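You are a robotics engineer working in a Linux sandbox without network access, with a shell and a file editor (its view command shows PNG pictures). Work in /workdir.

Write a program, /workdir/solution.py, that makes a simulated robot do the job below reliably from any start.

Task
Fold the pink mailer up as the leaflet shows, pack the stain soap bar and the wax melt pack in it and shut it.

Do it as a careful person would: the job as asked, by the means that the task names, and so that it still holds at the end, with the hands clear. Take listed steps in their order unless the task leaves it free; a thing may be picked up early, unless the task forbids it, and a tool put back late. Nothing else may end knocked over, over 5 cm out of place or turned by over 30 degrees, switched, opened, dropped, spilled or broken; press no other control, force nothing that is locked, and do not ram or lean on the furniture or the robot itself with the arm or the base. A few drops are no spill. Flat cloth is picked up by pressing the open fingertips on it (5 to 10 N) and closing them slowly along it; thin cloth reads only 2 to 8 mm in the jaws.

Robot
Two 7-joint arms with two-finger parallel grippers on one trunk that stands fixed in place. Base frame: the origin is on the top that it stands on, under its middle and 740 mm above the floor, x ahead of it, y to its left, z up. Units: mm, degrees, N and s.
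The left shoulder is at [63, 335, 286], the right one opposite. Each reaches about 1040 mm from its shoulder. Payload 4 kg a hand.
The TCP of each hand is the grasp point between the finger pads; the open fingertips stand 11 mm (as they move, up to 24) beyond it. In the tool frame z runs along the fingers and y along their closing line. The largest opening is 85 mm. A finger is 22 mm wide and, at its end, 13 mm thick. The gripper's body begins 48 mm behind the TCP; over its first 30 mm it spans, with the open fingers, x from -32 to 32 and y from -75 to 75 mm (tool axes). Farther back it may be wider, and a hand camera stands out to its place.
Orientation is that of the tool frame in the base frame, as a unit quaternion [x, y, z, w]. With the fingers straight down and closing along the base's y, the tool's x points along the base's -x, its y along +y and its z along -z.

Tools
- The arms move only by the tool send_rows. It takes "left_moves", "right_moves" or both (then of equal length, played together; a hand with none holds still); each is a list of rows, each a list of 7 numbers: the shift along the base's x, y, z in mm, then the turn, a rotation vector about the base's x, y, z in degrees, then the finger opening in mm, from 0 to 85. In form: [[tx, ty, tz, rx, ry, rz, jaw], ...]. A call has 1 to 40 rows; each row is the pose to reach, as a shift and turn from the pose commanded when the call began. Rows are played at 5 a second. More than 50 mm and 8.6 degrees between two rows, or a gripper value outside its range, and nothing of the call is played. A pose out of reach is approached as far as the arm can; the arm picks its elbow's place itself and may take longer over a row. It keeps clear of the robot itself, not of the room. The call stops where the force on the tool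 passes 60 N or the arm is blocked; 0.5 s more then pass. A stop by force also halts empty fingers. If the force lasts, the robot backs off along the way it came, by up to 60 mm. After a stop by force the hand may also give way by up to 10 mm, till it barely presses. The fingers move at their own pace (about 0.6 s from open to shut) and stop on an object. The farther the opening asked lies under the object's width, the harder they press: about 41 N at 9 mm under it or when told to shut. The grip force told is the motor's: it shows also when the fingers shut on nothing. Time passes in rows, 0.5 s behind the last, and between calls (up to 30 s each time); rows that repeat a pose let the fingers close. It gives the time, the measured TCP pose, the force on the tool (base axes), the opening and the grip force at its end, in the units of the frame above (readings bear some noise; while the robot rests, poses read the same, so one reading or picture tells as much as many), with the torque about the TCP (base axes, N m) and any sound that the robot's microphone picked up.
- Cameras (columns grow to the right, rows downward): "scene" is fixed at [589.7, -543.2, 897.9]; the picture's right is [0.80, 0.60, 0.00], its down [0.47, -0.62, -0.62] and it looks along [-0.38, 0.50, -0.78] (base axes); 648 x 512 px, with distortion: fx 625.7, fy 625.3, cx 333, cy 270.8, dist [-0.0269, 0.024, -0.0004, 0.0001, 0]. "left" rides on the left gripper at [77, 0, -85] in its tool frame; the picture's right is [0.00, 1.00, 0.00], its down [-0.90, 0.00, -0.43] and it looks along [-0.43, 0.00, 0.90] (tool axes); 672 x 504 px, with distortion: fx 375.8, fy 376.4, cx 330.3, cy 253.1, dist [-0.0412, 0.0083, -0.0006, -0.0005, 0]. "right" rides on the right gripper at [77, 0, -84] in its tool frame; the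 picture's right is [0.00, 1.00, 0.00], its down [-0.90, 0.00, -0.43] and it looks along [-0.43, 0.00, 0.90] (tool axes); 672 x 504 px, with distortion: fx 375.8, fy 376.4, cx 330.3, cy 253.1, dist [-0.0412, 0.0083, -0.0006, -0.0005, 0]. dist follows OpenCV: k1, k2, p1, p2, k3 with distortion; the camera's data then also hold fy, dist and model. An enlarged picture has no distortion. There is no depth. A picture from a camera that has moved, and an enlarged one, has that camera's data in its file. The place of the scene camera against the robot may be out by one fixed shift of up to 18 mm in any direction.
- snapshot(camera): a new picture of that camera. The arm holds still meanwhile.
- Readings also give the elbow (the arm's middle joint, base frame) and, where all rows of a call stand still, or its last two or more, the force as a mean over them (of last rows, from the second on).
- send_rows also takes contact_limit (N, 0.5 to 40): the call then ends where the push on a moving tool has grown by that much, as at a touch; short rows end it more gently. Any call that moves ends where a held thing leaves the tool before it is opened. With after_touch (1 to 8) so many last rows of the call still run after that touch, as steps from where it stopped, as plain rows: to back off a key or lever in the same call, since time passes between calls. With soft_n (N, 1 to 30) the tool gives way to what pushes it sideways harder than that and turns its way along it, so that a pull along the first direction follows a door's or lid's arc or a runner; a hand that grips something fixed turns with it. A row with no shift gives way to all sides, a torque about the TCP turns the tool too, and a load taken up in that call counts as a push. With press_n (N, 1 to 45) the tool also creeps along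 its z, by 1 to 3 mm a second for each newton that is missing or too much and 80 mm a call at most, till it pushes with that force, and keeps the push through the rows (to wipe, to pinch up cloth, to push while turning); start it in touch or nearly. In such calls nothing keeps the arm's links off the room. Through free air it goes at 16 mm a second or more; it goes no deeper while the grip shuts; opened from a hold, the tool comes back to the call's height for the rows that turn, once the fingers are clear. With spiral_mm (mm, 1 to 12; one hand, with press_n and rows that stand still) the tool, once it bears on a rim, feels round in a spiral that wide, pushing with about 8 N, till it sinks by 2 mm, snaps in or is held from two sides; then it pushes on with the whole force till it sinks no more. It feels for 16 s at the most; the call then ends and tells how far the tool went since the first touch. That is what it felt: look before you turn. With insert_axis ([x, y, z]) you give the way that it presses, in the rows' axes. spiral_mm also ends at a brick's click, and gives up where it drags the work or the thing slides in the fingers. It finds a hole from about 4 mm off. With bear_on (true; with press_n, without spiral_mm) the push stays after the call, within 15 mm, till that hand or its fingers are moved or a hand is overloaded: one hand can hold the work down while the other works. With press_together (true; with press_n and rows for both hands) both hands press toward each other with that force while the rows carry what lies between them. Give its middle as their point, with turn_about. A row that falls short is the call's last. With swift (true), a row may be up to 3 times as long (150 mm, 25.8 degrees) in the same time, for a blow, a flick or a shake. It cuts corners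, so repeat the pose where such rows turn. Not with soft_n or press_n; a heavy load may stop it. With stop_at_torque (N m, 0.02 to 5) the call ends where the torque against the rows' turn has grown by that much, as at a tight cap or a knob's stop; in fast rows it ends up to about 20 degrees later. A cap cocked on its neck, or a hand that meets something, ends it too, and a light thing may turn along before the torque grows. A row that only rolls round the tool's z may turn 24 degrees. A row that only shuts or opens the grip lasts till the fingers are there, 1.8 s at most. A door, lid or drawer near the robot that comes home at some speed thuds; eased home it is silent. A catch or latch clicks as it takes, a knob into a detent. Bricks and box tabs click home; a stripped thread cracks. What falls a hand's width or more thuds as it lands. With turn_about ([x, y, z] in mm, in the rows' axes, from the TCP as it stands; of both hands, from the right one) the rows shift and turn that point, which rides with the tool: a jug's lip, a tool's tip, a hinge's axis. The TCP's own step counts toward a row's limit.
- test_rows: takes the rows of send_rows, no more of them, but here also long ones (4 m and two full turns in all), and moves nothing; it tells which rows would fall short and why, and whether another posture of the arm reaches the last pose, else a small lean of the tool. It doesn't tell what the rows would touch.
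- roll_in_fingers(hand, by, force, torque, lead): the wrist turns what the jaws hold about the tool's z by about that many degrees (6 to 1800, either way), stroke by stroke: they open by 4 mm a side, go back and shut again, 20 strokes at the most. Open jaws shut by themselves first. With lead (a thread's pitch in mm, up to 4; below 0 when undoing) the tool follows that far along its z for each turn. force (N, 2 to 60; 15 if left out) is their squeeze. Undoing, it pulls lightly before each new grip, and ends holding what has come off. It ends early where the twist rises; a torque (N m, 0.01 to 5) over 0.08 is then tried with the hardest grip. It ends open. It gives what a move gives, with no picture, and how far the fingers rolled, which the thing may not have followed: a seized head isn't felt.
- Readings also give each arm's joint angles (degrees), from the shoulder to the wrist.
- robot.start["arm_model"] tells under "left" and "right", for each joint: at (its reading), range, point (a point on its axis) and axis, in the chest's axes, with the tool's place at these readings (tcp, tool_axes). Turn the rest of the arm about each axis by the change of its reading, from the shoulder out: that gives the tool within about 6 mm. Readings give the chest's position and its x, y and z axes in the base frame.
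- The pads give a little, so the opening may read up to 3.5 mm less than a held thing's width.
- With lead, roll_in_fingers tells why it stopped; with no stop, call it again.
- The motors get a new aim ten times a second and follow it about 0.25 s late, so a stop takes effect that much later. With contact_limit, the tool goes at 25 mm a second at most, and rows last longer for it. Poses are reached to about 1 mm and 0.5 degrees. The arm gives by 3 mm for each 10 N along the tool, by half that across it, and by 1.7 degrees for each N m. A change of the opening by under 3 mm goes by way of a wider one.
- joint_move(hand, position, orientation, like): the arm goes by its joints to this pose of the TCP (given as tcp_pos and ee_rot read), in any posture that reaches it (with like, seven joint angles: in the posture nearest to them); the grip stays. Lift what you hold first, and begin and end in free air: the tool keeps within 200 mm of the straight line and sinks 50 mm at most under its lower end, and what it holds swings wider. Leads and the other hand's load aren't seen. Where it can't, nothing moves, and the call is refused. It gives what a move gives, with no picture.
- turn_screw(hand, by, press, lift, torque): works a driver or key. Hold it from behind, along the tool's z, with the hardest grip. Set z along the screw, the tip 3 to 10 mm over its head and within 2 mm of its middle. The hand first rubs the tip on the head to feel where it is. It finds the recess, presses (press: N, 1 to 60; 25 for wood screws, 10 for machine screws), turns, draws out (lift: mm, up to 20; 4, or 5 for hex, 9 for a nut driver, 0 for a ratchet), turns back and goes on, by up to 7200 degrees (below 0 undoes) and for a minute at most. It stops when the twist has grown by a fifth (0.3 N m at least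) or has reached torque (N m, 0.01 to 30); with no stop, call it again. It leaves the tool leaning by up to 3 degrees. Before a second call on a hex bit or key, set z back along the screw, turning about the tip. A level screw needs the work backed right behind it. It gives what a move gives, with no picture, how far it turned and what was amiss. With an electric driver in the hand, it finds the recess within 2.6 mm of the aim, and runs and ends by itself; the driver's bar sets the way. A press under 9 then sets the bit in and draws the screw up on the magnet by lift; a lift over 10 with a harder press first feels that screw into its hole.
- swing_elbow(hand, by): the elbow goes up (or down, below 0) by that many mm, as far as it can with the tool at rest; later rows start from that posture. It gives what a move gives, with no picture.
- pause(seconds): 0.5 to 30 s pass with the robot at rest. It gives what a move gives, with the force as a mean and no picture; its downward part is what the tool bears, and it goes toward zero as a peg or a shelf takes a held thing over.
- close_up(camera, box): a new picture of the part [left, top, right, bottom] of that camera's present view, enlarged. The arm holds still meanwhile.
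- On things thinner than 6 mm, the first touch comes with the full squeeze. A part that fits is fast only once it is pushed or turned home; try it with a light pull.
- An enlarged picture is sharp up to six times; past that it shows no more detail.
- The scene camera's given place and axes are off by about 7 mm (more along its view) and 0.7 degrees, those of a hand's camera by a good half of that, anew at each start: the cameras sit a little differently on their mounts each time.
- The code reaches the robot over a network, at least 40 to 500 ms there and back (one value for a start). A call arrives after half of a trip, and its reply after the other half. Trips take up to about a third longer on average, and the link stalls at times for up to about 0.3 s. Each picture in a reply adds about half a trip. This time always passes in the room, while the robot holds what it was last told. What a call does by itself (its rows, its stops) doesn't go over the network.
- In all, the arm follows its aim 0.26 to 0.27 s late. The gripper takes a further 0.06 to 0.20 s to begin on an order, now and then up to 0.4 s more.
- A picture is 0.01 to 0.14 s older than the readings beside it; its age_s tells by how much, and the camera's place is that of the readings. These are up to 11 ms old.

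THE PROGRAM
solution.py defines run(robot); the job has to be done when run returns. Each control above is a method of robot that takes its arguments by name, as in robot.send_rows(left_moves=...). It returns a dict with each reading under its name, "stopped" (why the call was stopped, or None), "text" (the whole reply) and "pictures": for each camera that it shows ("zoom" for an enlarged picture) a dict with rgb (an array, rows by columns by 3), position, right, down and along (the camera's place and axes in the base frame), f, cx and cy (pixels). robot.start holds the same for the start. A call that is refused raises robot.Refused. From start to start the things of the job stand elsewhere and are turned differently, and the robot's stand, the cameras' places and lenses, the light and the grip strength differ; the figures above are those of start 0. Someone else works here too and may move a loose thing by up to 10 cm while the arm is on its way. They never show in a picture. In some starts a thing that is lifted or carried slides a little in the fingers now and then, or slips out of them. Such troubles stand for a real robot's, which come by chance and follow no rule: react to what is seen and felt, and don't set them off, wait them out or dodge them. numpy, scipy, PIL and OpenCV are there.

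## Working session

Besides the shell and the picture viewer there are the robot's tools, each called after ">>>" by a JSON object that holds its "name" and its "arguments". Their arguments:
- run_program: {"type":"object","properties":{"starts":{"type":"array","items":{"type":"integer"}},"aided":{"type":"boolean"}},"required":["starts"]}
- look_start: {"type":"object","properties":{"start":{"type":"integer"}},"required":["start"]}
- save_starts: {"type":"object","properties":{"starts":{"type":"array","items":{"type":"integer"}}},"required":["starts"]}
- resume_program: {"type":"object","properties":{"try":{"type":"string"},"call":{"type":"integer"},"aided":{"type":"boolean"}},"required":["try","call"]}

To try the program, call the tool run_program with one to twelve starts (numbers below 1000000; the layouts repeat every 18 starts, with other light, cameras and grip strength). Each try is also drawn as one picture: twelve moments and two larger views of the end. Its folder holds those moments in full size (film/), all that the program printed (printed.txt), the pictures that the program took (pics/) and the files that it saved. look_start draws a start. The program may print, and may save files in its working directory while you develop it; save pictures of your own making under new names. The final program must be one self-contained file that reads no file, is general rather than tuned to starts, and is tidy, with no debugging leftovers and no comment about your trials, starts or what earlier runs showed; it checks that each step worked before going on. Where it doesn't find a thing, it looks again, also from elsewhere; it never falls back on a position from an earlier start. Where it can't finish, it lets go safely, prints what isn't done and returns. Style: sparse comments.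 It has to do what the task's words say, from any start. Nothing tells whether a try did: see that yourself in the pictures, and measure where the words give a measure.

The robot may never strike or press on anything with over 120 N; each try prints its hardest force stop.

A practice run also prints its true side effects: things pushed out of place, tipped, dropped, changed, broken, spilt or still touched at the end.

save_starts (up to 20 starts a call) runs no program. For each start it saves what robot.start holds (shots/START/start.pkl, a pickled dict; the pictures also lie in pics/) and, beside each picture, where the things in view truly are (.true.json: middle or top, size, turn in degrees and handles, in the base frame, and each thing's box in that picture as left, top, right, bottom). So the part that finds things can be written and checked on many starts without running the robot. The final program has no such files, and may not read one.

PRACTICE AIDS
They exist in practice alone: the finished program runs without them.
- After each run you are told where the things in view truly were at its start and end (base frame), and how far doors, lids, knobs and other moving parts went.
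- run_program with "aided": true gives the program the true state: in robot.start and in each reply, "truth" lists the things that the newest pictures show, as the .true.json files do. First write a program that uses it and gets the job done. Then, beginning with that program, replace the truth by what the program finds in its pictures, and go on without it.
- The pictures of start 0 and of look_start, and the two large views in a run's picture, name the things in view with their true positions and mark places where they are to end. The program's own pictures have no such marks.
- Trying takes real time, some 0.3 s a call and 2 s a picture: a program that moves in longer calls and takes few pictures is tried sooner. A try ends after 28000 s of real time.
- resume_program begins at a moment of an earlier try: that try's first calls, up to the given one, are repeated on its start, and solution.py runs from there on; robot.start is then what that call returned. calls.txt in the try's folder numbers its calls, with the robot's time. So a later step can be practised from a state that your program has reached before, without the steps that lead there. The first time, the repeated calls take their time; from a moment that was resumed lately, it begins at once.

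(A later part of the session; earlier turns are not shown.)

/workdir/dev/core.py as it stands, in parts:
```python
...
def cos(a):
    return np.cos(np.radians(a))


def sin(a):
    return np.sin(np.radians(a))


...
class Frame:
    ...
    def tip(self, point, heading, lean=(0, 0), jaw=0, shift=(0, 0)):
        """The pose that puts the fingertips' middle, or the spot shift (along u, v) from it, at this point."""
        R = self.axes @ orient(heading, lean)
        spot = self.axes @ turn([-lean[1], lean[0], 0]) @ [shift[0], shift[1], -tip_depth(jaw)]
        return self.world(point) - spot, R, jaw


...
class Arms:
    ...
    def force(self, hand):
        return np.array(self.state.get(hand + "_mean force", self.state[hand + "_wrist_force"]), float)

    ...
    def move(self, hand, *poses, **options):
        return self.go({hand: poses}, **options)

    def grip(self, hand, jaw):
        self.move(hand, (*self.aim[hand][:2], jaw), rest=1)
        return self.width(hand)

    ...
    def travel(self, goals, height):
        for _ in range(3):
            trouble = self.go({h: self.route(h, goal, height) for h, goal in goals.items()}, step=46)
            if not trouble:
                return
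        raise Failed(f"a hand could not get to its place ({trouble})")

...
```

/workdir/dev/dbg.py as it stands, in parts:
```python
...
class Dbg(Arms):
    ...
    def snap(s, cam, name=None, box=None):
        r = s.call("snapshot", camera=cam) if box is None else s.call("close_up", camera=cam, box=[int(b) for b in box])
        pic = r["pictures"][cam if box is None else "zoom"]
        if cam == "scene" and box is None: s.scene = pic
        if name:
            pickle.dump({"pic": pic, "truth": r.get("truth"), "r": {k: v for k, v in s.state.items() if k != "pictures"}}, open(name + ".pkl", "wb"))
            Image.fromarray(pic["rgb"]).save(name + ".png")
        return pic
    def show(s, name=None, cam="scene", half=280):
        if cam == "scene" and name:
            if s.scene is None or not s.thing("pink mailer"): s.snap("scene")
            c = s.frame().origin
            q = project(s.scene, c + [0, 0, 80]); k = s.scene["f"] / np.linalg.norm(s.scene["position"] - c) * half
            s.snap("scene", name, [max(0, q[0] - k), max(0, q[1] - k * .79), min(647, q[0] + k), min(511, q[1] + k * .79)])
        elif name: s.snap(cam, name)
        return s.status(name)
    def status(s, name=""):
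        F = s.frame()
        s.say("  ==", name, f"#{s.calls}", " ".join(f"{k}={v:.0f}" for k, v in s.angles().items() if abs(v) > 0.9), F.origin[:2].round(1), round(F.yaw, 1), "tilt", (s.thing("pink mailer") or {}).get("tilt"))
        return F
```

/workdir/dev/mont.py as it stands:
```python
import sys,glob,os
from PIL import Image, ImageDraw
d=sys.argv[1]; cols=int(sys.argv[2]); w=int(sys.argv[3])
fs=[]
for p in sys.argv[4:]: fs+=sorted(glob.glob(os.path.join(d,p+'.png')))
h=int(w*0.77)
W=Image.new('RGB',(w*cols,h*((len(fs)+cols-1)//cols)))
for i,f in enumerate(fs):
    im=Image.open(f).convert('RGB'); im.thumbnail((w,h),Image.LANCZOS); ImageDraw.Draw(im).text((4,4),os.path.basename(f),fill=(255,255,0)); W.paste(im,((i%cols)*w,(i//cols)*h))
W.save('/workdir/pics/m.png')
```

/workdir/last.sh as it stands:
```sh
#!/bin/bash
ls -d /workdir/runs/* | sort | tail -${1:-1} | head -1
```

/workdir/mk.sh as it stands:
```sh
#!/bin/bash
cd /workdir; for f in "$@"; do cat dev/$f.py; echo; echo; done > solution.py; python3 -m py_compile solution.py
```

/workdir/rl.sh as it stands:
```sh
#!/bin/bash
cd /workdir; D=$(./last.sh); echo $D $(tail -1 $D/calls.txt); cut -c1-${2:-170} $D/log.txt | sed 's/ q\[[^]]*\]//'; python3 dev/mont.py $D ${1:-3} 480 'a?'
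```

View /workdir/pics/m.png

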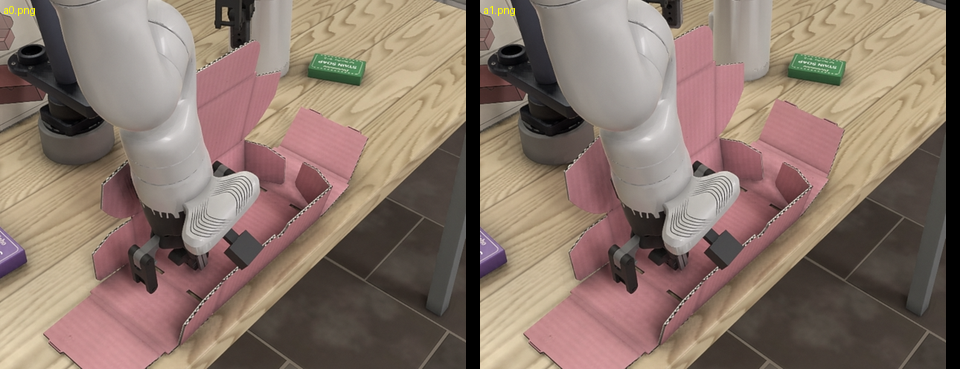

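```bash
cd /workdir; python3 - <<'E'
import json
t=json.load(open('shots/10/pics/000_scene.true.json'))
for x in (t if isinstance(t,list) else t.get('things',t)):
    print(json.dumps(x)[:420])
E
cat runs/027_start10/log.txt | cut -c1-170 | sed 's/ q\[[^]]*\]//'; cat runs/028_start10/log.txt | cut -c1-170 | sed 's/ q\[[^]]*\]//'
```

```text
{"name": "pink mailer", "centre": [214.0, 93.0, 2.0], "size": [196.0, 118.0, 3.0], "yaw": 112.0, "tilt": 0, "foot_top_z": [0.0, 3.0], "box": [279, 290, 386, 380]}
{"name": "stain soap bar", "centre": [166.0, 394.0, 10.0], "size": [85.0, 50.0, 19.0], "yaw": -157.0, "tilt": 0, "foot_top_z": [0.0, 19.0], "box": [392, 233, 439, 259]}
{"name": "pink mailer inside", "top": [210.0, 92.0, 3.0], "size": [152.0, 91.0], "yaw": 112.0}
{"name": "wax melt pack", "centre": [89.0, -202.0, 10.0], "size": [90.0, 50.0, 20.0], "yaw": -3.0, "tilt": 0, "foot_top_z": [0.0, 20.0], "box": [104, 360, 168, 418]}
{"name": "pink mailer left front ear", "centre": [343.0, 15.0, 2.0], "handles": [[347.0, -5.0, 2.0]], "moves": "turns", "axis": [-0.92, -0.38, 0.0], "pivot": [335.0, 40.0, 2.0], "now": -0.0, "shut_open": [90.0, 0.0], "box": [345, 378, 393, 412]}
{"name": "pink mailer front wall", "centre": [298.0, 128.0, 2.0], "moves": "turns", "axis": [0.38, -0.92, 0.0], "pivot": [269.0, 116.0, 2.0], "now": 0.0, "shut_open": [90.0, 0.0], "box": [353, 304, 421, 388]}
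{"name": "pink mailer left outer wall", "centre": [264.0, -27.0, 2.0], "moves": "turns", "axis": [-0.92, -0.38, 0.0], "pivot": [252.0, 2.0, 2.0], "now": -0.0, "shut_open": [90.0, 0.0], "box": [261, 361, 353, 411]}
{"name": "pink mailer left wall top", "centre": [277.0, -59.0, 2.0], "moves": "turns", "axis": [-0.92, -0.38, 0.0], "pivot": [276.0, -56.0, 2.0], "now": 0.0, "shut_open": [90.0, 0.0], "box": [262, 390, 337, 412]}
{"name": "pink mailer left inner wall", "centre": [290.0, -91.0, 2.0], "handles": [[299.0, -112.0, 2.0]], "moves": "turns", "axis": [-0.92, -0.38, 0.0], "pivot": [278.0, -62.0, 2.0], "now": 0.0, "shut_open": [90.0, 0.0], "box": [245, 392, 336, 447]}
{"name": "pink mailer left back ear", "centre": [178.0, -53.0, 2.0], "handles": [[189.0, -70.0, 2.0]], "moves": "turns", "axis": [-0.92, -0.38, 0.0], "pivot": [166.0, -29.0, 2.0], "now": 0.0, "shut_open": [90.0, 0.0], "box": [237, 351, 278, 384]}
{"name": "pink mailer right front ear", "centre": [250.0, 239.0, 2.0], "handles": [[239.0, 257.0, 2.0]], "moves": "turns", "axis": [0.92, 0.38, 0.0], "pivot": [262.0, 216.0, 2.0], "now": -0.0, "shut_open": [90.0, 0.0], "box": [387, 288, 422, 311]}
{"name": "pink mailer back wall", "centre": [130.0, 59.0, 2.0], "moves": "turns", "axis": [-0.38, 0.92, 0.0], "pivot": [160.0, 71.0, 2.0], "now": -0.0, "shut_open": [90.0, 0.0], "box": [243, 284, 322, 360]}
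{"name": "pink mailer right outer wall", "centre": [165.0, 213.0, 2.0], "moves": "turns", "axis": [0.92, 0.38, 0.0], "pivot": [177.0, 184.0, 2.0], "now": -0.0, "shut_open": [90.0, 0.0], "box": [323, 272, 395, 303]}
{"name": "pink mailer right wall top", "centre": [151.0, 246.0, 2.0], "moves": "turns", "axis": [0.92, 0.38, 0.0], "pivot": [153.0, 242.0, 2.0], "now": 0.0, "shut_open": [90.0, 0.0], "box": [336, 271, 394, 284]}
{"name": "pink mailer left lid wing", "centre": [90.0, -77.0, 2.0], "handles": [[87.0, -103.0, 2.0]], "moves": "turns", "axis": [-0.92, -0.38, 0.0], "pivot": [83.0, -55.0, 2.0], "now": 0.0, "shut_open": [90.0, 0.0], "box": [178, 333, 244, 364]}
  ==  #1 ri=36 lfe=-3 lbe=-4 F=61 B=73 lt=-1 rbe=70 rfe=70 [ 2.83e+02 -2.00e-01] 90.0 tilt 0
#2 t183 l tip[239,-1,25] e[0.3,-1.4,-1.1] F[0.4,0.1,0.0] w0.0 ri=36 lfe=-3 lbe=-4 F=61 B=73 L=8 rbe=70
#3 t185 l tip[207,-1,36] e[-0.4,-1.3,0.1] F[-0.4,0.9,0.7] w0.0 ri=58 rt=6 rfe=70
#4 t186 l tip[196,-1,31] e[-0.3,-1.2,-0.4] F[0.8,-0.1,0.1] w0.0 ri=65 rt=7 ro=2
#5 t188 l tip[182,-1,58] e[-0.6,-1.3,-0.4] F[0.6,-0.4,-0.6] w0.0 ro=13
#6 t189 l tip[163,-1,80] e[0.0,-1.2,-0.1] F[1.2,1.0,0.3] w0.0 rt=9 ro=27
  == a0 #7 ri=66 rt=9 lfe=-3 lbe=-4 F=61 B=73 ro=27 rfe=70 rbe=70 lt=-1 [283.   0.] 90.0 tilt 0
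#8 t191 l tip[136,-1,92] e[-0.2,-0.7,-0.5] F[0.3,0.2,0.4] w0.0 ri=69 ro=43
#9 t192 l tip[111,-1,95] e[-0.1,-1.1,0.1] F[0.5,0.0,-0.1] w0.0 ro=58 rbe=76 B=71
#10 t194 l tip[80,-1,92] e[-1.0,-0.8,0.3] F[-0.5,-0.4,1.5] w0.0 ro=76 rbe=84 rfe=82
  == a1 #11 ri=69 rt=10 ro=76 rbe=84 rfe=82 lfe=-3 F=61 lbe=-4 B=70 lt=-1 L=8 [283.   0.] 90.0 tilt 0
#12 t196 l tip[204,-1,90] e[-1.0,-1.6,0.0] F[0.7,-0.3,-0.1] w0.0 ri=37 rt=1 ro=36 rfe=70 rbe=70
  == a2 #13 ri=37 rt=1 lfe=-3 F=61 lbe=-4 B=70 lt=-1 ro=36 rfe=70 rbe=70 li=1 [2.832e+02 2.000e-01] 90.0 tilt 0
#14 t200 l tip[224,-1,86] e[-0.5,-1.2,0.5] F[-0.0,0.8,-0.2] w60.2 
#15 t202 l tip[158,-1,83] e[-0.9,-1.1,0.5] F[1.2,0.8,1.1] w59.7 ri=62 rt=7 ro=57 rbe=75
#16 t204 l tip[128,0,81] e[-0.1,-1.0,1.0] F[1.5,0.1,1.2] w59.7 ri=58 ro=77 rfe=82 rbe=84
#17 t205 l tip[91,-1,75] e[0.3,-1.6,0.4] F[1.0,-0.5,0.9] w54.9 ri=63 ro=91 rfe=92 rbe=92
#18 t207 l tip[78,0,60] e[-0.9,-1.0,0.6] F[0.1,0.5,1.5] w50.0 rt=12 ri=83 rfe=94 rbe=95
  == a3 #19 rt=12 ri=83 ro=92 rfe=94 rbe=94 lfe=-3 F=61 lbe=-4 B=70 lt=-1 L=8 [283.2   0.8] 90.0 tilt 0
#20 t208 l tip[78,-2,46] e[-0.4,-2.3,0.9] F[0.6,0.5,3.6] w44.3 rt=10 ri=108 rfe=90 rbe=90
#21 t210 l tip[79,-2,44] e[-2.8,-1.9,11.3] F[1.9,5.8,28.8] w42.0 rt=13 ri=110
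#22 t211 l tip[79,-2,44] e[-7.7,-1.8,18.3] F[-5.3,7.8,43.7] w41.2 rt=15
  == a4 #23 rt=16 ri=109 ro=90 rfe=90 rbe=91 lfe=-3 F=62 lbe=-4 B=70 lt=-1 L=8 [283.8   1. ] 90.0 tilt 0
#24 t213 l tip[79,-2,44] e[-13.0,-2.2,21.5] F[-12.5,9.6,49.6] w41.1 rt=17
#25 t214 l tip[80,-2,43] e[-13.0,-2.3,21.4] F[-12.8,9.3,50.0] w41.1 
  == a5 #26 rt=18 ri=108 ro=90 rfe=91 rbe=91 lfe=-3 F=62 lbe=-4 B=70 lt=-1 L=8 [284.   1.] 90.0 tilt 0
#27 t216 l tip[81,-3,42] e[-11.6,-3.2,19.3] F[-13.9,7.5,40.7] w45.5 ri=108
#28 t218 l tip[88,-2,101] e[-0.2,-2.0,-0.7] F[0.7,0.3,-0.1] w41.0 ri=68 rt=6 F=62 rfe=71 rbe=73 ro=53
  ==  #29 ri=68 rt=6 lfe=-3 lbe=-4 F=62 rfe=70 B=71 rbe=73 ro=53 lt=-1 L=7 [283.8   6.4] 90.3 tilt 0
  == a6 #30 ri=68 rt=6 lfe=-3 lbe=-4 F=62 rfe=70 B=71 rbe=73 ro=53 lt=-1 L=7 [283.8   6.4] 90.3 tilt 0
  ==  #1 ri=37 rt=1 lfe=-3 F=61 lbe=-4 B=70 lt=-1 ro=36 rfe=70 rbe=70 [2.832e+02 2.000e-01] 90.0 tilt 0
#2 t201 l tip[215,-1,85] e[0.3,-0.5,-0.2] F[0.3,0.1,0.2] w39.9 ri=37 lfe=-3 F=61 lbe=-4 B=70 ro=36 rfe=70 rbe=70
#3 t203 l tip[92,0,78] e[0.4,-0.4,-0.0] F[1.7,-0.4,1.5] w25.9 rt=8 ri=59 ro=90 rfe=90 rbe=89
#4 t205 l tip[93,-1,74] e[0.2,-0.6,1.7] F[-0.1,0.1,3.6] w19.2 rt=10 ri=71 ro=87 rfe=88
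#5 t207 l tip[93,-1,70] e[1.1,-0.9,3.0] F[1.0,-0.2,4.0] w16.3 ri=87
    ['stopped in row 1 (left hand): the held thing left the tool; the commanded pose is now the measured one']
#6 t208 l tip[94,-1,71] e[3.0,-1.1,9.7] F[0.2,0.2,2.2] w15.9 rt=8 ri=85
    ['stopped in row 1 (left hand): the held thing left the tool; the commanded pose is now the measured one']
  == a0 #7 rt=8 ri=84 ro=88 rfe=88 rbe=89 lfe=-3 F=61 lbe=-4 B=70 lt=-1 [283.2   0.8] 90.0 tilt 0
#8 t210 l tip[91,-2,62] e[-0.9,-1.6,9.0] F[3.4,3.2,24.0] w17.5 rt=12 ri=108 ro=90 rfe=90
#9 t211 l tip[88,-2,61] e[-3.6,-1.3,16.6] F[2.2,7.2,43.4] w24.5 
```

```bash
cd /workdir
cat > dev/e17.py <<'E'
def run(robot):
    g = Dbg(robot); g.snap("scene")
    F = g.status()
    h, s = "left", 1
    Q = lambda u, z, jaw: F.tip([u, 0, z], -90, (0, 0), jaw)
    g.move(h, F.tip([70, 145, 290], -60), step=40)
    g.travel({h: Q(255, 55, 60)}, 290)
    g.move(h, Q(215, 70, 60), Q(158, 83, 60))
    g.move(h, Q(128, 81, 60))
    g.move(h, Q(91, 75, 55))
    g.move(h, Q(79, 60, 50))
    g.show("a0"); g.show("a1", "left")
    for u, z, jaw in ((79, 52, 46), (79, 46, 44), (79, 41, 44), (81, 36, 40), (83, 32, 36)):
        g.move(h, Q(u, z, jaw), step=6)
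        g.snap("scene"); g.status()
        if g.force(h)[2] > 15: break
    g.show("a2"); g.show("a3", "left")
E
./mk.sh core dbg ops e17
```

```text
(no output)
```

>>> {"name": "resume_program", "arguments": {"try": "029_start10", "call": 127, "aided": true}}

```text
start 10: the program ran to its end; ended at 247 s after 22 calls; force stops 0; side effects: gift box is still touched; gift box right side is still touched; gift box right inner is still touched; picture: runs/030_start10/film.png
truly, at the start (base frame, mm): pink mailer middle [214.0, 93.0, 2.0], turned 112.0 degrees; stain soap bar middle [166.0, 394.0, 10.0], turned -157.0 degrees; pink mailer inside top [210.0, 92.0, 3.0], turned 112.0 degrees; wax melt pack middle [89.0, -202.0, 10.0], turned -3.0 degrees; pink mailer left front ear middle [343.0, 15.0, 2.0], turned to -0.0 degrees (shut 90.0, open 0.0); pink mailer front wall middle [298.0, 128.0, 2.0], turned to 0.0 degrees (shut 90.0, open 0.0); pink mailer left outer wall middle [264.0, -27.0, 2.0], turned to -0.0 degrees (shut 90.0, open 0.0); pink mailer left wall top middle [277.0, -59.0, 2.0], turned to 0.0 degrees (shut 90.0, open 0.0); pink mailer left inner wall middle [290.0, -91.0, 2.0], turned to 0.0 degrees (shut 90.0, open 0.0); pink mailer left back ear middle [178.0, -53.0, 2.0], turned to 0.0 degrees (shut 90.0, open 0.0); pink mailer right front ear middle [250.0, 239.0, 2.0], turned to -0.0 degrees (shut 90.0, open 0.0); pink mailer back wall middle [130.0, 59.0, 2.0], turned to -0.0 degrees (shut 90.0, open 0.0); pink mailer right outer wall middle [165.0, 213.0, 2.0], turned to -0.0 degrees (shut 90.0, open 0.0); pink mailer right wall top middle [151.0, 246.0, 2.0], turned to 0.0 degrees (shut 90.0, open 0.0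); pink mailer left lid wing middle [90.0, -77.0, 2.0], turned to 0.0 degrees (shut 90.0, open 0.0)
truly, at the end (base frame, mm): pink mailer middle [284.0, 2.0, 2.0], turned 90.0 degrees; stain soap bar middle [166.0, 394.0, 10.0], turned -157.0 degrees; pink mailer inside top [280.0, 2.0, 3.0], turned 90.0 degrees; wax melt pack middle [89.0, -202.0, 10.0], turned -3.0 degrees; pink mailer right inner wall middle [283.0, 74.0, 52.0], turned to 111.8 degrees (shut 90.0, open 0.0); pink mailer right wall top middle [283.0, 100.0, 68.0], turned to 17.2 degrees (shut 90.0, open 0.0); pink mailer right outer wall middle [283.0, 100.0, 33.0], turned to 89.6 degrees (shut 90.0, open 0.0); pink mailer right front ear middle [328.0, 97.0, 39.0], turned to 89.4 degrees (shut 90.0, open 0.0); pink mailer right back ear middle [240.0, 97.0, 38.0], turned to 89.6 degrees (shut 90.0, open 0.0); pink mailer left outer wall middle [284.0, -128.0, 2.0], turned to 0.2 degrees (shut 90.0, open 0.0); pink mailer left front ear middle [355.0, -119.0, 29.0], turned to -3.1 degrees (shut 90.0, open 0.0); pink mailer front wall middle [353.0, 2.0, 31.0], turned to 70.2 degrees (shut 90.0, open 0.0); pink mailer left back ear middle [214.0, -119.0, 30.0], turned to -4.5 degrees (shut 90.0, open 0.0); pink mailer back wall middle [215.0, 2.0, 32.0], turned to 72.3 degrees (shut 90.0, open 0.0); pink mailer left wall top middle [284.0, -163.0, 2.0], turned to -1.1 degrees (shut 90.0, open 0.0); pink mailer right lid wing middle [195.0, 112.0, 119.0], turned to 0.5 degrees (shut 90.0, open 0.0)
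truly, parts that move: pink mailer left front ear turns from 90 (shut) to 0 (open) degrees: -0 at the start, -3.1 to -0 on the way, -3.1 at the end; pink mailer front wall turns from 90 (shut) to 0 (open) degrees: 0 at the start, 0 to 90.1 on the way, 70.2 at the end; pink mailer left outer wall turns from 90 (shut) to 0 (open) degrees: -0 at the start, -0 to 0.2 on the way, 0.2 at the end; pink mailer left wall top turns from 90 (shut) to 0 (open) degrees: 0 at the start, -1.1 to 0 on the way, -1.1 at the end; pink mailer left inner wall turns from 90 (shut) to 0 (open) degrees: 0 at the start, 0 to 1 on the way, 1 at the end; pink mailer left back ear turns from 90 (shut) to 0 (open) degrees: 0 at the start, -4.5 to 0 on the way, -4.5 at the end; pink mailer right front ear turns from 90 (shut) to 0 (open) degrees: -0 at the start, -0 to 93.6 on the way, 89.4 at the end; pink mailer back wall turns from 90 (shut) to 0 (open) degrees: -0 at the start, -0 to 89 on the way, 72.3 at the end
```

```bash
cd /workdir; ./rl.sh 2
```

```text
/workdir/runs/030_start10 149 247.2 s snapshot
  ==  #1 lfe=-3 F=76 lbe=-4 B=81 lt=-1 L=8 li=1 rfe=70 [283.2   1.2] 90.0 tilt 0
#2 t226 l tip[70,145,289] e[0.1,-0.2,-0.6] F[0.3,0.2,0.2] w0.0 lfe=-3 F=76 lbe=-4 B=81 L=8 rfe=70 rbe=70
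#3 t230 l tip[255,0,54] e[0.6,-0.4,-0.6] F[-1.3,0.9,0.7] w60.2 ri=36 ro=21
#4 t232 l tip[158,0,83] e[-0.1,-0.4,0.2] F[0.9,-0.4,1.2] w59.6 ri=61 rt=7 ro=60 F=71 B=73 rfe=77 rbe=78
#5 t233 l tip[128,0,81] e[0.2,-0.4,0.5] F[-0.4,-1.1,1.1] w59.6 rt=9 ri=67 ro=79 rfe=85 rbe=86
#6 t234 l tip[91,0,76] e[0.2,0.1,1.0] F[1.5,-0.7,1.5] w54.7 ri=73 ro=92 rbe=94 rfe=94
#7 t235 l tip[79,0,61] e[0.2,0.1,0.6] F[0.7,-0.2,2.1] w50.3 rt=12 ri=92 rbe=92 rfe=92
  == a0 #8 rt=12 ri=92 ro=91 rbe=92 rfe=92 lfe=-3 F=69 lbe=-4 B=72 lt=-1 [283.2   1.6] 90.0 tilt 0
  == a1 #9 ri=92 rt=12 ro=91 rbe=92 rfe=92 lfe=-3 F=69 lbe=-4 B=72 lt=-1 [283.2   1.6] 90.0 tilt 0
#10 t238 l tip[79,0,53] e[0.2,0.3,0.8] F[-0.1,0.7,1.9] w45.7 ri=104 ro=89 rbe=89 rfe=89
  ==  #11 ri=104 rt=11 ro=89 rbe=89 rfe=89 lfe=-3 F=69 lbe=-4 B=72 lt=-1 [283.2   1.6] 90.0 tilt 0
#12 t240 l tip[78,-1,46] e[-0.2,-0.6,0.4] F[-2.2,-0.1,2.0] w43.3 ri=114 rt=8
  ==  #13 ri=114 rt=8 ro=90 rfe=90 rbe=90 lfe=-3 F=69 lbe=-4 B=72 lt=-1 [283.2   1.6] 90.0 tilt 0
#15 t242 l tip[78,-1,43] e[0.3,-0.4,1.8] F[-1.1,-0.1,6.0] w45.3 rt=11
  ==  #16 ri=113 rt=11 ro=90 rbe=90 rfe=90 lfe=-3 F=69 lbe=-4 B=72 lt=-1 [283.2   2. ] 90.3 tilt 0
#17 t244 l tip[78,-1,41] e[-1.6,-0.5,4.9] F[-2.8,1.1,13.5] w43.1 rt=14
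  ==  #18 ri=112 rt=15 ro=90 rfe=90 rbe=90 lfe=-3 F=70 lbe=-4 B=72 lt=-1 [283.2   2. ] 90.3 tilt 0
#19 t246 l tip[79,-1,40] e[-3.2,-0.6,7.5] F[-3.8,2.3,19.4] w42.3 ri=112 rt=16
  ==  #20 ri=112 rt=16 ro=90 rfe=89 rbe=90 lfe=-3 F=70 lbe=-4 B=72 lt=-1 [283.4   2. ] 90.3 tilt 0
  == a2 #21 ri=112 rt=17 ro=90 rfe=89 rbe=90 lfe=-3 F=70 lbe=-4 B=72 lt=-1 [283.8   2. ] 90.0 tilt 0
  == a3 #22 ri=112 rt=17 ro=90 rfe=89 rbe=90 lfe=-3 F=70 lbe=-4 B=72 lt=-1 [283.8   2. ] 90.0 tilt 0
```

View /workdir/pics/m.png

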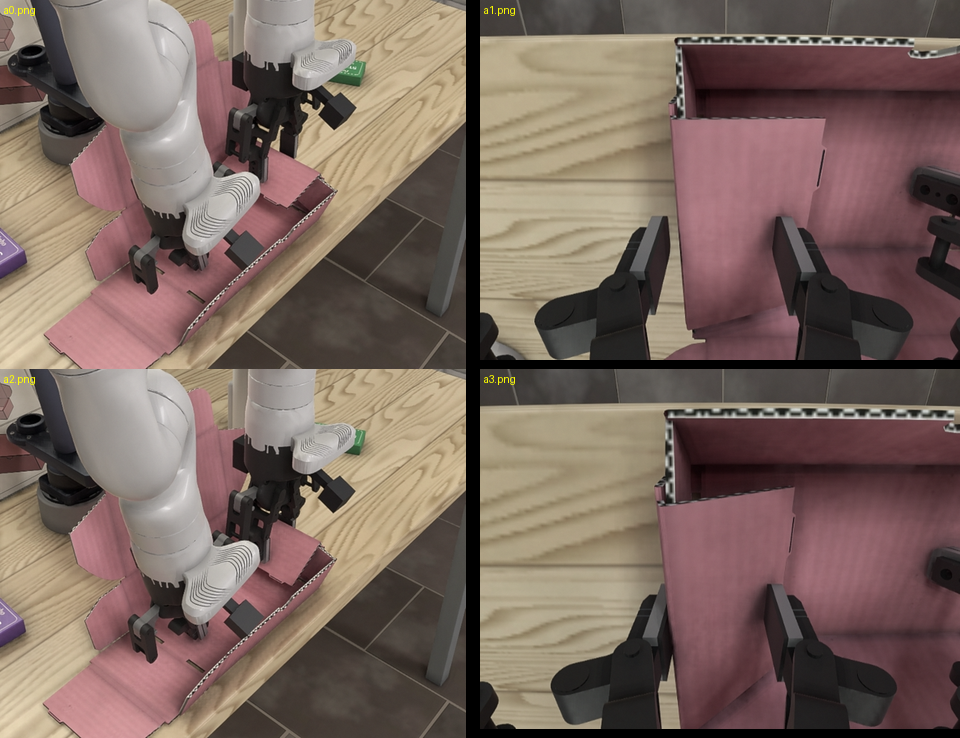

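```bash
cd /workdir
ls runs/027_start10 runs/026_start10; cat runs/026_start10/log.txt | cut -c1-170 | sed 's/ q\[[^]]*\]//' | head -24; sed -n '76,100p' runs/027_start10/calls.txt
```

```text
runs/026_start10:
a0.pkl
a0.png
a1.pkl
a1.png
a2.pkl
a2.png
a3.pkl
a3.png
calls.txt
film
film.png
log.txt
pics
printed.txt
solution.py

runs/027_start10:
a0.pkl
a0.png
a1.pkl
a1.png
a2.pkl
a2.png
a3.pkl
a3.png
a4.pkl
a4.png
a5.pkl
a5.png
a6.pkl
a6.png
calls.txt
film
film.png
log.txt
pics
printed.txt
solution.py
  ==  #1 li=1 lt=-1 rfe=70 lbe=-4 lfe=-3 rbe=70 [283.   -0.7] 90.0 tilt 0
#2 t156 r tip[-182,1,7] e[-0.4,0.5,-13.3] F[0.5,-0.1,-0.2] w0.0 rfe=70 lbe=-4 rbe=70 lfe=-3
#3 t158 r tip[-56,0,5] e[2.2,1.5,-10.5] F[1.2,0.8,8.1] w0.0 F=61 B=73
#4 t159 r tip[-56,0,5] e[2.0,2.0,10.7] F[-2.9,0.8,4.7] w0.0 
    ['stopped in row 3 (right hand): the force on the tool passed its limit at 63 N (the readings are from after the stop); the commanded pose is now the measured one']
#5 t161 r tip[-56,0,4] e[-0.0,0.5,-1.3] F[-8.5,1.5,26.0] w0.0 
  ==  #5 rfe=70 lfe=-3 lbe=-4 F=61 B=73 rbe=70 lt=-1 [283.   -0.8] 90.0 tilt 0
#6 t165 l tip[248,0,12] e[-0.6,-0.5,0.2] F[-0.2,0.9,0.0] w0.0 L=8
#7 t166 l tip[248,0,0] e[-0.4,-0.3,2.1] F[-2.7,-0.2,7.1] w0.0 
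#8 t168 l tip[240,0,0] e[8.2,-0.2,2.3] F[18.0,0.3,11.4] w0.0 
#9 t169 l tip[236,0,22] e[12.0,-0.0,0.4] F[26.3,0.9,8.0] w0.0 ri=12 rt=8
#10 t170 l tip[224,0,42] e[10.3,-0.1,3.9] F[25.7,2.1,21.6] w0.0 ri=42 rt=1
  == a0 #11 ri=42 lfe=-3 lbe=-4 B=73 F=61 lt=-1 rbe=70 rfe=70 [283.  -1.] 90.0 tilt 0
#12 t173 l tip[170,-1,72] e[-0.8,-1.0,0.4] F[-0.2,0.1,-0.7] w0.0 ri=36 rt=-1
#13 t174 l tip[140,0,81] e[-0.5,-0.2,0.5] F[-0.4,0.8,0.6] w0.0 
  == a1 #14 rbe=70 rfe=70 lfe=-3 lbe=-4 B=73 F=61 ri=36 lt=-1 [283.   -0.8] 90.0 tilt 0
#15 t176 l tip[123,0,82] e[-0.3,0.3,0.2] F[-0.3,0.2,-0.2] w0.0 
#16 t178 l tip[109,0,85] e[-0.1,-0.0,0.5] F[-0.3,-0.4,0.4] w0.0 
#17 t179 l tip[85,1,91] e[-0.7,0.6,0.9] F[-0.6,-0.0,-0.4] w0.0 
  == a2 #18 rbe=70 rfe=70 lfe=-3 lbe=-4 B=73 F=61 lt=-1 L=8 [ 2.83e+02 -2.00e-01] 90.0 tilt 0
#19 t181 l tip[206,1,86] e[0.7,1.0,0.7] F[-0.4,-1.0,0.4] w0.0 
  == a3 #20 ri=36 lfe=-3 lbe=-4 F=61 B=73 lt=-1 rbe=70 rfe=70 [ 2.83e+02 -2.00e-01] 90.0 tilt 0
76 153.9 s send_rows
77 154.1 s close_up
78 154.5 s snapshot
79 155.6 s send_rows
80 157.8 s send_rows
81 159.4 s send_rows
82 160.8 s send_rows
83 164.8 s send_rows
84 166.0 s send_rows
85 167.4 s send_rows
86 169.0 s send_rows
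87 170.2 s send_rows
88 170.4 s close_up
89 172.8 s send_rows
90 174.3 s send_rows
91 174.4 s close_up
92 175.9 s send_rows
93 177.1 s send_rows
94 178.3 s send_rows
95 178.5 s close_up
96 180.8 s send_rows
97 181.1 s close_up
98 181.4 s snapshot
99 183.1 s send_rows
100 185.1 s send_rows
```

```bash
cd /workdir; cat > dev/e18.py <<'E'
def run(robot):
    g = Dbg(robot); g.snap("scene")
    F = g.status()
    h, s = "left", 1
    E = lambda u, z: F.tip([u, 0, z], 0, (0, -3), 0, (-11, 0))
    Q = lambda u, z, jaw: F.tip([u, 0, z], -90, (0, 0), jaw)
    g.move(h, E(235, 80), E(228, 25)); g.move(h, E(214, 28), E(206, 35), E(196, 36), E(186, 31), E(172, 28), E(160, 26), step=10)
    g.show("a0")
    g.move(h, E(215, 40), E(215, 90))
    g.travel({h: Q(182, 80, 70)}, 0)
    g.show("a1")
    g.move(h, Q(182, 12, 70))
    g.move(h, *[Q(168 + 14 * j / 70, 6 + 6 * j / 70, j) for j in (58, 46, 34, 22, 12, 6, 0)], rest=2)
    g.show("a2"); g.show("a3", "left")
    for part in ((10, 20, 30, 45), (60, 75, 90)):
        g.move(h, *[Q(98 + 70 * cos(a), 6 + 70 * sin(a), 0) for a in part], step=10)
        g.snap("scene"); g.status()
    g.grip(h, 9)
    g.move(h, Q(98, 66.5, 9), step=5); g.grip(h, 0)
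    g.show("a4")
    for part in ((80, 70, 60), (45, 30), (20, 10)):
        g.move(h, *[Q(98 + 63 * cos(a), 3.5 + 63 * sin(a), 0) for a in part], step=8)
        g.snap("scene"); g.status()
    g.show("a5")
E
./mk.sh core dbg ops e18
```

```text
(no output)
```

>>> {"name": "resume_program", "arguments": {"try": "027_start10", "call": 98, "aided": true}}

```text
start 10: the program ran to its end; ended at 216 s after 26 calls; force stops 0; side effects: gift box is still touched; gift box right roll is still touched; gift box right inner is still touched; picture: runs/031_start10/film.png
truly, at the start (base frame, mm): pink mailer middle [214.0, 93.0, 2.0], turned 112.0 degrees; stain soap bar middle [166.0, 394.0, 10.0], turned -157.0 degrees; pink mailer inside top [210.0, 92.0, 3.0], turned 112.0 degrees; wax melt pack middle [89.0, -202.0, 10.0], turned -3.0 degrees; pink mailer left front ear middle [343.0, 15.0, 2.0], turned to -0.0 degrees (shut 90.0, open 0.0); pink mailer front wall middle [298.0, 128.0, 2.0], turned to 0.0 degrees (shut 90.0, open 0.0); pink mailer left outer wall middle [264.0, -27.0, 2.0], turned to -0.0 degrees (shut 90.0, open 0.0); pink mailer left wall top middle [277.0, -59.0, 2.0], turned to 0.0 degrees (shut 90.0, open 0.0); pink mailer left inner wall middle [290.0, -91.0, 2.0], turned to 0.0 degrees (shut 90.0, open 0.0); pink mailer left back ear middle [178.0, -53.0, 2.0], turned to 0.0 degrees (shut 90.0, open 0.0); pink mailer right front ear middle [250.0, 239.0, 2.0], turned to -0.0 degrees (shut 90.0, open 0.0); pink mailer back wall middle [130.0, 59.0, 2.0], turned to -0.0 degrees (shut 90.0, open 0.0); pink mailer right outer wall middle [165.0, 213.0, 2.0], turned to -0.0 degrees (shut 90.0, open 0.0); pink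 mailer right wall top middle [151.0, 246.0, 2.0], turned to 0.0 degrees (shut 90.0, open 0.0); pink mailer left lid wing middle [90.0, -77.0, 2.0], turned to 0.0 degrees (shut 90.0, open 0.0)
truly, at the end (base frame, mm): pink mailer middle [283.0, 1.0, 2.0], turned 90.0 degrees; pink mailer inside top [279.0, 1.0, 3.0], turned 90.0 degrees; wax melt pack middle [89.0, -202.0, 10.0], turned -3.0 degrees; pink mailer right inner wall middle [283.0, 162.0, 51.0], turned to 28.1 degrees (shut 90.0, open 0.0); pink mailer right wall top middle [283.0, 162.0, 17.0], turned to 53.3 degrees (shut 90.0, open 0.0); pink mailer right outer wall middle [283.0, 130.0, 8.0], turned to 11.1 degrees (shut 90.0, open 0.0); pink mailer left outer wall middle [284.0, -129.0, 2.0], turned to 0.2 degrees (shut 90.0, open 0.0); pink mailer right back ear middle [237.0, 104.0, 38.0], turned to 70.2 degrees (shut 90.0, open 0.0); pink mailer right front ear middle [335.0, 105.0, 40.0], turned to 70.5 degrees (shut 90.0, open 0.0); pink mailer left front ear middle [359.0, -120.0, 27.0], turned to -3.1 degrees (shut 90.0, open 0.0); pink mailer front wall middle [358.0, 1.0, 29.0], turned to 60.8 degrees (shut 90.0, open 0.0); pink mailer left back ear middle [213.0, -121.0, 29.0], turned to -4.5 degrees (shut 90.0, open 0.0); pink mailer back wall middle [214.0, 1.0, 31.0], turned to 70.2 degrees (shut 90.0, open 0.0); pink mailer left wall top middle [284.0, -164.0, 2.0], turned to -1.1 degrees (shut 90.0, open 0.0); pink mailer right lid wing middle [191.0, 111.0, 118.0], turned to 0.5 degrees (shut 90.0, open 0.0); pink mailer left inner wall middle [284.0, -198.0, 2.0], turned to 1.0 degrees (shut 90.0, open 0.0)
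truly, parts that move: pink mailer left front ear turns from 90 (shut) to 0 (open) degrees: -0 at the start, -3.1 to -0 on the way, -3.1 at the end; pink mailer front wall turns from 90 (shut) to 0 (open) degrees: 0 at the start, 0 to 60.8 on the way, 60.8 at the end; pink mailer left outer wall turns from 90 (shut) to 0 (open) degrees: -0 at the start, -0 to 0.2 on the way, 0.2 at the end; pink mailer left wall top turns from 90 (shut) to 0 (open) degrees: 0 at the start, -1.1 to 0 on the way, -1.1 at the end; pink mailer left inner wall turns from 90 (shut) to 0 (open) degrees: 0 at the start, 0 to 1 on the way, 1 at the end; pink mailer left back ear turns from 90 (shut) to 0 (open) degrees: 0 at the start, -4.5 to 0 on the way, -4.5 at the end; pink mailer right front ear turns from 90 (shut) to 0 (open) degrees: -0 at the start, -0 to 90.7 on the way, 70.5 at the end; pink mailer back wall turns from 90 (shut) to 0 (open) degrees: -0 at the start, -0 to 73.1 on the way, 70.2 at the end
```

```bash
cd /workdir; ./rl.sh 3
```

```text
/workdir/runs/031_start10 124 215.4 s close_up
  ==  #1 ri=36 lfe=-3 lbe=-4 F=61 B=73 lt=-1 rbe=70 rfe=70 [ 2.83e+02 -2.00e-01] 90.0 tilt 0
#2 t184 l tip[239,-1,25] e[0.2,-1.2,-0.4] F[0.3,0.1,0.4] w0.0 ri=36 lfe=-3 lbe=-4 F=61 B=73 L=8
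#3 t187 l tip[171,-2,26] e[0.5,-1.4,-0.3] F[1.9,-0.4,1.7] w0.0 ri=100 rt=12 rbe=70 rfe=70
  == a0 #4 ri=100 rt=12 rbe=70 rfe=70 lfe=-3 lbe=-4 F=61 B=73 lt=-1 [283.   0.] 90.0 tilt 0
#5 t189 l tip[226,-1,91] e[0.0,-1.2,0.6] F[-0.5,-0.6,0.0] w0.0 ri=50 rt=1
#6 t193 l tip[181,-1,80] e[-0.9,-1.4,0.2] F[-0.7,1.3,0.4] w70.2 
  == a1 #7 ri=50 lfe=-3 lbe=-4 F=61 B=73 rt=1 lt=-1 rbe=70 rfe=70 [283.   0.] 90.0 tilt 0
#8 t195 l tip[181,-1,11] e[-0.5,-1.2,-1.1] F[0.5,0.0,0.3] w70.2 
#9 t197 l tip[168,-1,6] e[0.7,-1.4,-0.0] F[4.0,-0.8,0.7] w2.7 ri=84 rt=6
  == a2 #10 ri=84 rt=6 rbe=70 rfe=70 lfe=-3 lbe=-4 F=61 B=73 lt=-1 [2.832e+02 2.000e-01] 90.0 tilt 0
  == a3 #11 ri=84 rt=6 rbe=70 rfe=70 lfe=-3 lbe=-4 F=61 B=73 lt=-1 [2.832e+02 2.000e-01] 90.0 tilt 0
#12 t201 l tip[147,-1,55] e[0.0,-1.3,-0.2] F[1.7,-2.4,-0.6] w2.7 ri=42 rt=2 ro=46
  ==  #13 ri=42 rt=2 ro=46 rbe=71 rfe=70 lfe=-3 lbe=-4 F=61 B=73 lt=-1 [283.2   0.4] 90.0 tilt 0
#14 t203 l tip[98,-1,75] e[0.9,-1.3,-1.1] F[2.9,-2.2,-2.3] w2.7 ri=3 rt=-3 ro=90 rbe=90 rfe=90 B=70
  ==  #15 ri=3 rt=-3 ro=90 rbe=90 rfe=90 lfe=-3 F=61 lbe=-4 B=70 lt=-1 [283.2   0.6] 90.0 tilt 0
#16 t205 l tip[97,-1,76] e[0.1,-0.9,-0.1] F[1.7,-0.6,-1.2] w5.2 ri=7
#17 t207 l tip[97,-1,66] e[0.0,-1.2,-0.6] F[1.4,-0.3,0.0] w5.6 
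#18 t208 l tip[98,-1,66] e[0.6,-1.0,-0.6] F[2.2,-0.6,0.1] w3.3 ri=3
  == a4 #19 ri=2 rt=-3 ro=91 rbe=91 rfe=91 lfe=-3 F=61 lbe=-4 B=70 lt=-1 [283.2   0.6] 90.0 tilt 0
#20 t210 l tip[128,-1,59] e[0.1,-1.0,1.0] F[0.2,1.6,1.0] w3.8 ri=17 rt=11 ro=63 rbe=78 rfe=74
  ==  #21 ri=17 rt=11 ro=63 rbe=78 rfe=74 lfe=-3 F=61 lbe=-4 B=70 lt=-1 [283.2   0.8] 90.0 tilt 0
#22 t213 l tip[154,-1,36] e[2.3,-0.9,1.3] F[4.6,2.4,5.8] w4.5 ri=28 rt=33 ro=32 rbe=70 rfe=70
  ==  #23 ri=28 rt=33 ro=32 rbe=70 rfe=70 lfe=-3 F=61 lbe=-4 B=70 lt=-1 [283.2   1. ] 90.0 tilt 0
#24 t215 l tip[162,-1,15] e[3.2,-1.1,0.8] F[8.1,-0.4,4.2] w4.5 rt=53 ro=11
  ==  #25 ri=28 rt=53 ro=11 rbe=70 rfe=70 lfe=-3 F=61 lbe=-4 B=70 lt=-1 [283.2   1. ] 90.0 tilt 0
  == a5 #26 ri=28 rt=53 ro=11 rbe=70 rfe=70 lfe=-3 F=61 lbe=-4 B=70 lt=-1 li=1 [283.2   1. ] 90.0 tilt 0
```

View /workdir/pics/m.png

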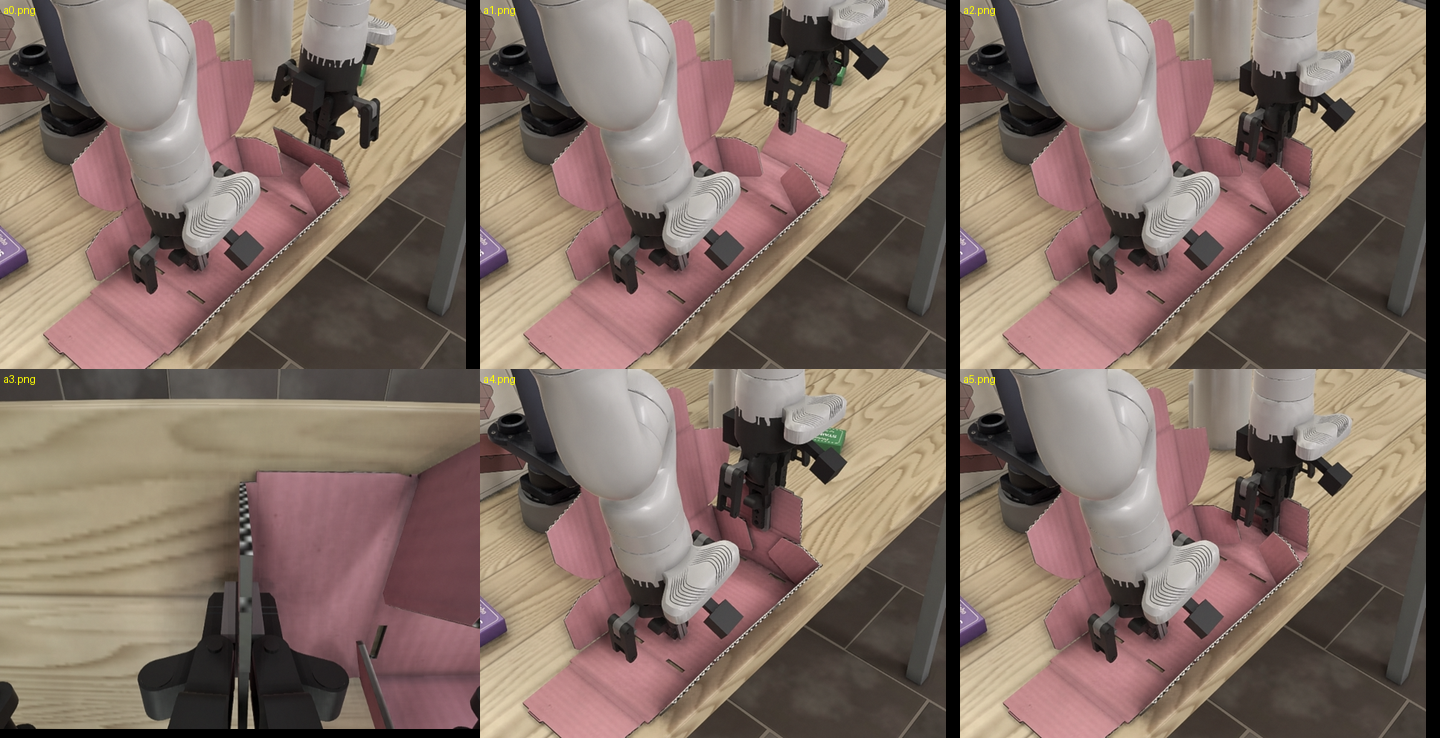

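```bash
cd /workdir
cat > dev/e19.py <<'E'
def run(robot):
    g = Dbg(robot); g.snap("scene")
    F = g.status()
    h, s = "left", 1
    Q = lambda u, z, jaw: F.tip([u, 0, z], -90, (0, 0), jaw)
    g.aim[h] = (*g.aim[h][:2], 0)
    g.move(h, *[Q(98 + 63 * cos(a), 3.5 + 63 * sin(a), 0) for a in (20, 35, 50)], step=10)
    g.grip(h, 25)
    g.move(h, Q(138, 135, 25))
    g.show("a0")
    g.move(h, Q(225, 135, 60), Q(215, 85, 60), Q(158, 85, 60))
    g.move(h, Q(128, 81, 60))
    g.move(h, Q(91, 75, 55))
    g.move(h, Q(79, 60, 50))
    g.show("a1")
    for u, z, jaw in ((79, 50, 46), (80, 41, 42), (83, 35, 36), (87, 32, 28), (91, 31, 20), (94, 30, 14), (95, 30, 8)):
        g.move(h, Q(u, z, jaw), step=6, rest=1)
        g.snap("scene"); g.status()
        if g.force(h)[2] > 20: break
    g.show("a2"); g.show("a3", "left")
E
./mk.sh core dbg ops e19
```

```text
(no output)
```

>>> {"name": "resume_program", "arguments": {"try": "031_start10", "call": 124, "aided": true}}

```text
start 10: the program ran to its end; ended at 238 s after 19 calls; force stops 0; side effects: gift box is still touched; gift box right side is still touched; gift box right inner is still touched; picture: runs/032_start10/film.png
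truly, at the start (base frame, mm): pink mailer middle [214.0, 93.0, 2.0], turned 112.0 degrees; stain soap bar middle [166.0, 394.0, 10.0], turned -157.0 degrees; pink mailer inside top [210.0, 92.0, 3.0], turned 112.0 degrees; wax melt pack middle [89.0, -202.0, 10.0], turned -3.0 degrees; pink mailer left front ear middle [343.0, 15.0, 2.0], turned to -0.0 degrees (shut 90.0, open 0.0); pink mailer front wall middle [298.0, 128.0, 2.0], turned to 0.0 degrees (shut 90.0, open 0.0); pink mailer left outer wall middle [264.0, -27.0, 2.0], turned to -0.0 degrees (shut 90.0, open 0.0); pink mailer left wall top middle [277.0, -59.0, 2.0], turned to 0.0 degrees (shut 90.0, open 0.0); pink mailer left inner wall middle [290.0, -91.0, 2.0], turned to 0.0 degrees (shut 90.0, open 0.0); pink mailer left back ear middle [178.0, -53.0, 2.0], turned to 0.0 degrees (shut 90.0, open 0.0); pink mailer right front ear middle [250.0, 239.0, 2.0], turned to -0.0 degrees (shut 90.0, open 0.0); pink mailer back wall middle [130.0, 59.0, 2.0], turned to -0.0 degrees (shut 90.0, open 0.0); pink mailer right outer wall middle [165.0, 213.0, 2.0], turned to -0.0 degrees (shut 90.0, open 0.0); pink mailer right wall top middle [151.0, 246.0, 2.0], turned to 0.0 degrees (shut 90.0, open 0.0); pink mailer left lid wing middle [90.0, -77.0, 2.0], turned to 0.0 degrees (shut 90.0, open 0.0)
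truly, at the end (base frame, mm): pink mailer middle [284.0, 1.0, 2.0], turned 90.0 degrees; stain soap bar middle [166.0, 394.0, 10.0], turned -157.0 degrees; pink mailer inside top [280.0, 1.0, 3.0], turned 90.0 degrees; wax melt pack middle [89.0, -202.0, 10.0], turned -3.0 degrees; pink mailer right inner wall middle [283.0, 72.0, 54.0], turned to 104.5 degrees (shut 90.0, open 0.0); pink mailer right wall top middle [283.0, 99.0, 68.0], turned to 19.3 degrees (shut 90.0, open 0.0); pink mailer right outer wall middle [283.0, 100.0, 33.0], turned to 89.8 degrees (shut 90.0, open 0.0); pink mailer right back ear middle [239.0, 96.0, 39.0], turned to 90.6 degrees (shut 90.0, open 0.0); pink mailer right front ear middle [334.0, 96.0, 41.0], turned to 90.3 degrees (shut 90.0, open 0.0); pink mailer left outer wall middle [284.0, -129.0, 2.0], turned to 0.2 degrees (shut 90.0, open 0.0); pink mailer left front ear middle [358.0, -120.0, 27.0], turned to -3.1 degrees (shut 90.0, open 0.0); pink mailer front wall middle [357.0, 2.0, 29.0], turned to 61.8 degrees (shut 90.0, open 0.0); pink mailer left back ear middle [213.0, -120.0, 29.0], turned to -4.5 degrees (shut 90.0, open 0.0); pink mailer back wall middle [214.0, 1.0, 31.0], turned to 69.6 degrees (shut 90.0, open 0.0); pink mailer left wall top middle [284.0, -164.0, 2.0], turned to -1.1 degrees (shut 90.0, open 0.0); pink mailer right lid wing middle [190.0, 111.0, 117.0], turned to 0.5 degrees (shut 90.0, open 0.0)
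truly, parts that move: pink mailer left front ear turns from 90 (shut) to 0 (open) degrees: -0 at the start, -3.1 to -0 on the way, -3.1 at the end; pink mailer front wall turns from 90 (shut) to 0 (open) degrees: 0 at the start, 0 to 61.8 on the way, 61.8 at the end; pink mailer left outer wall turns from 90 (shut) to 0 (open) degrees: -0 at the start, -0 to 0.2 on the way, 0.2 at the end; pink mailer left wall top turns from 90 (shut) to 0 (open) degrees: 0 at the start, -1.1 to 0 on the way, -1.1 at the end; pink mailer left inner wall turns from 90 (shut) to 0 (open) degrees: 0 at the start, 0 to 1 on the way, 1 at the end; pink mailer left back ear turns from 90 (shut) to 0 (open) degrees: 0 at the start, -4.5 to 0 on the way, -4.5 at the end; pink mailer right front ear turns from 90 (shut) to 0 (open) degrees: -0 at the start, -0 to 94.1 on the way, 90.3 at the end; pink mailer back wall turns from 90 (shut) to 0 (open) degrees: -0 at the start, -0 to 73.1 on the way, 69.6 at the end
```

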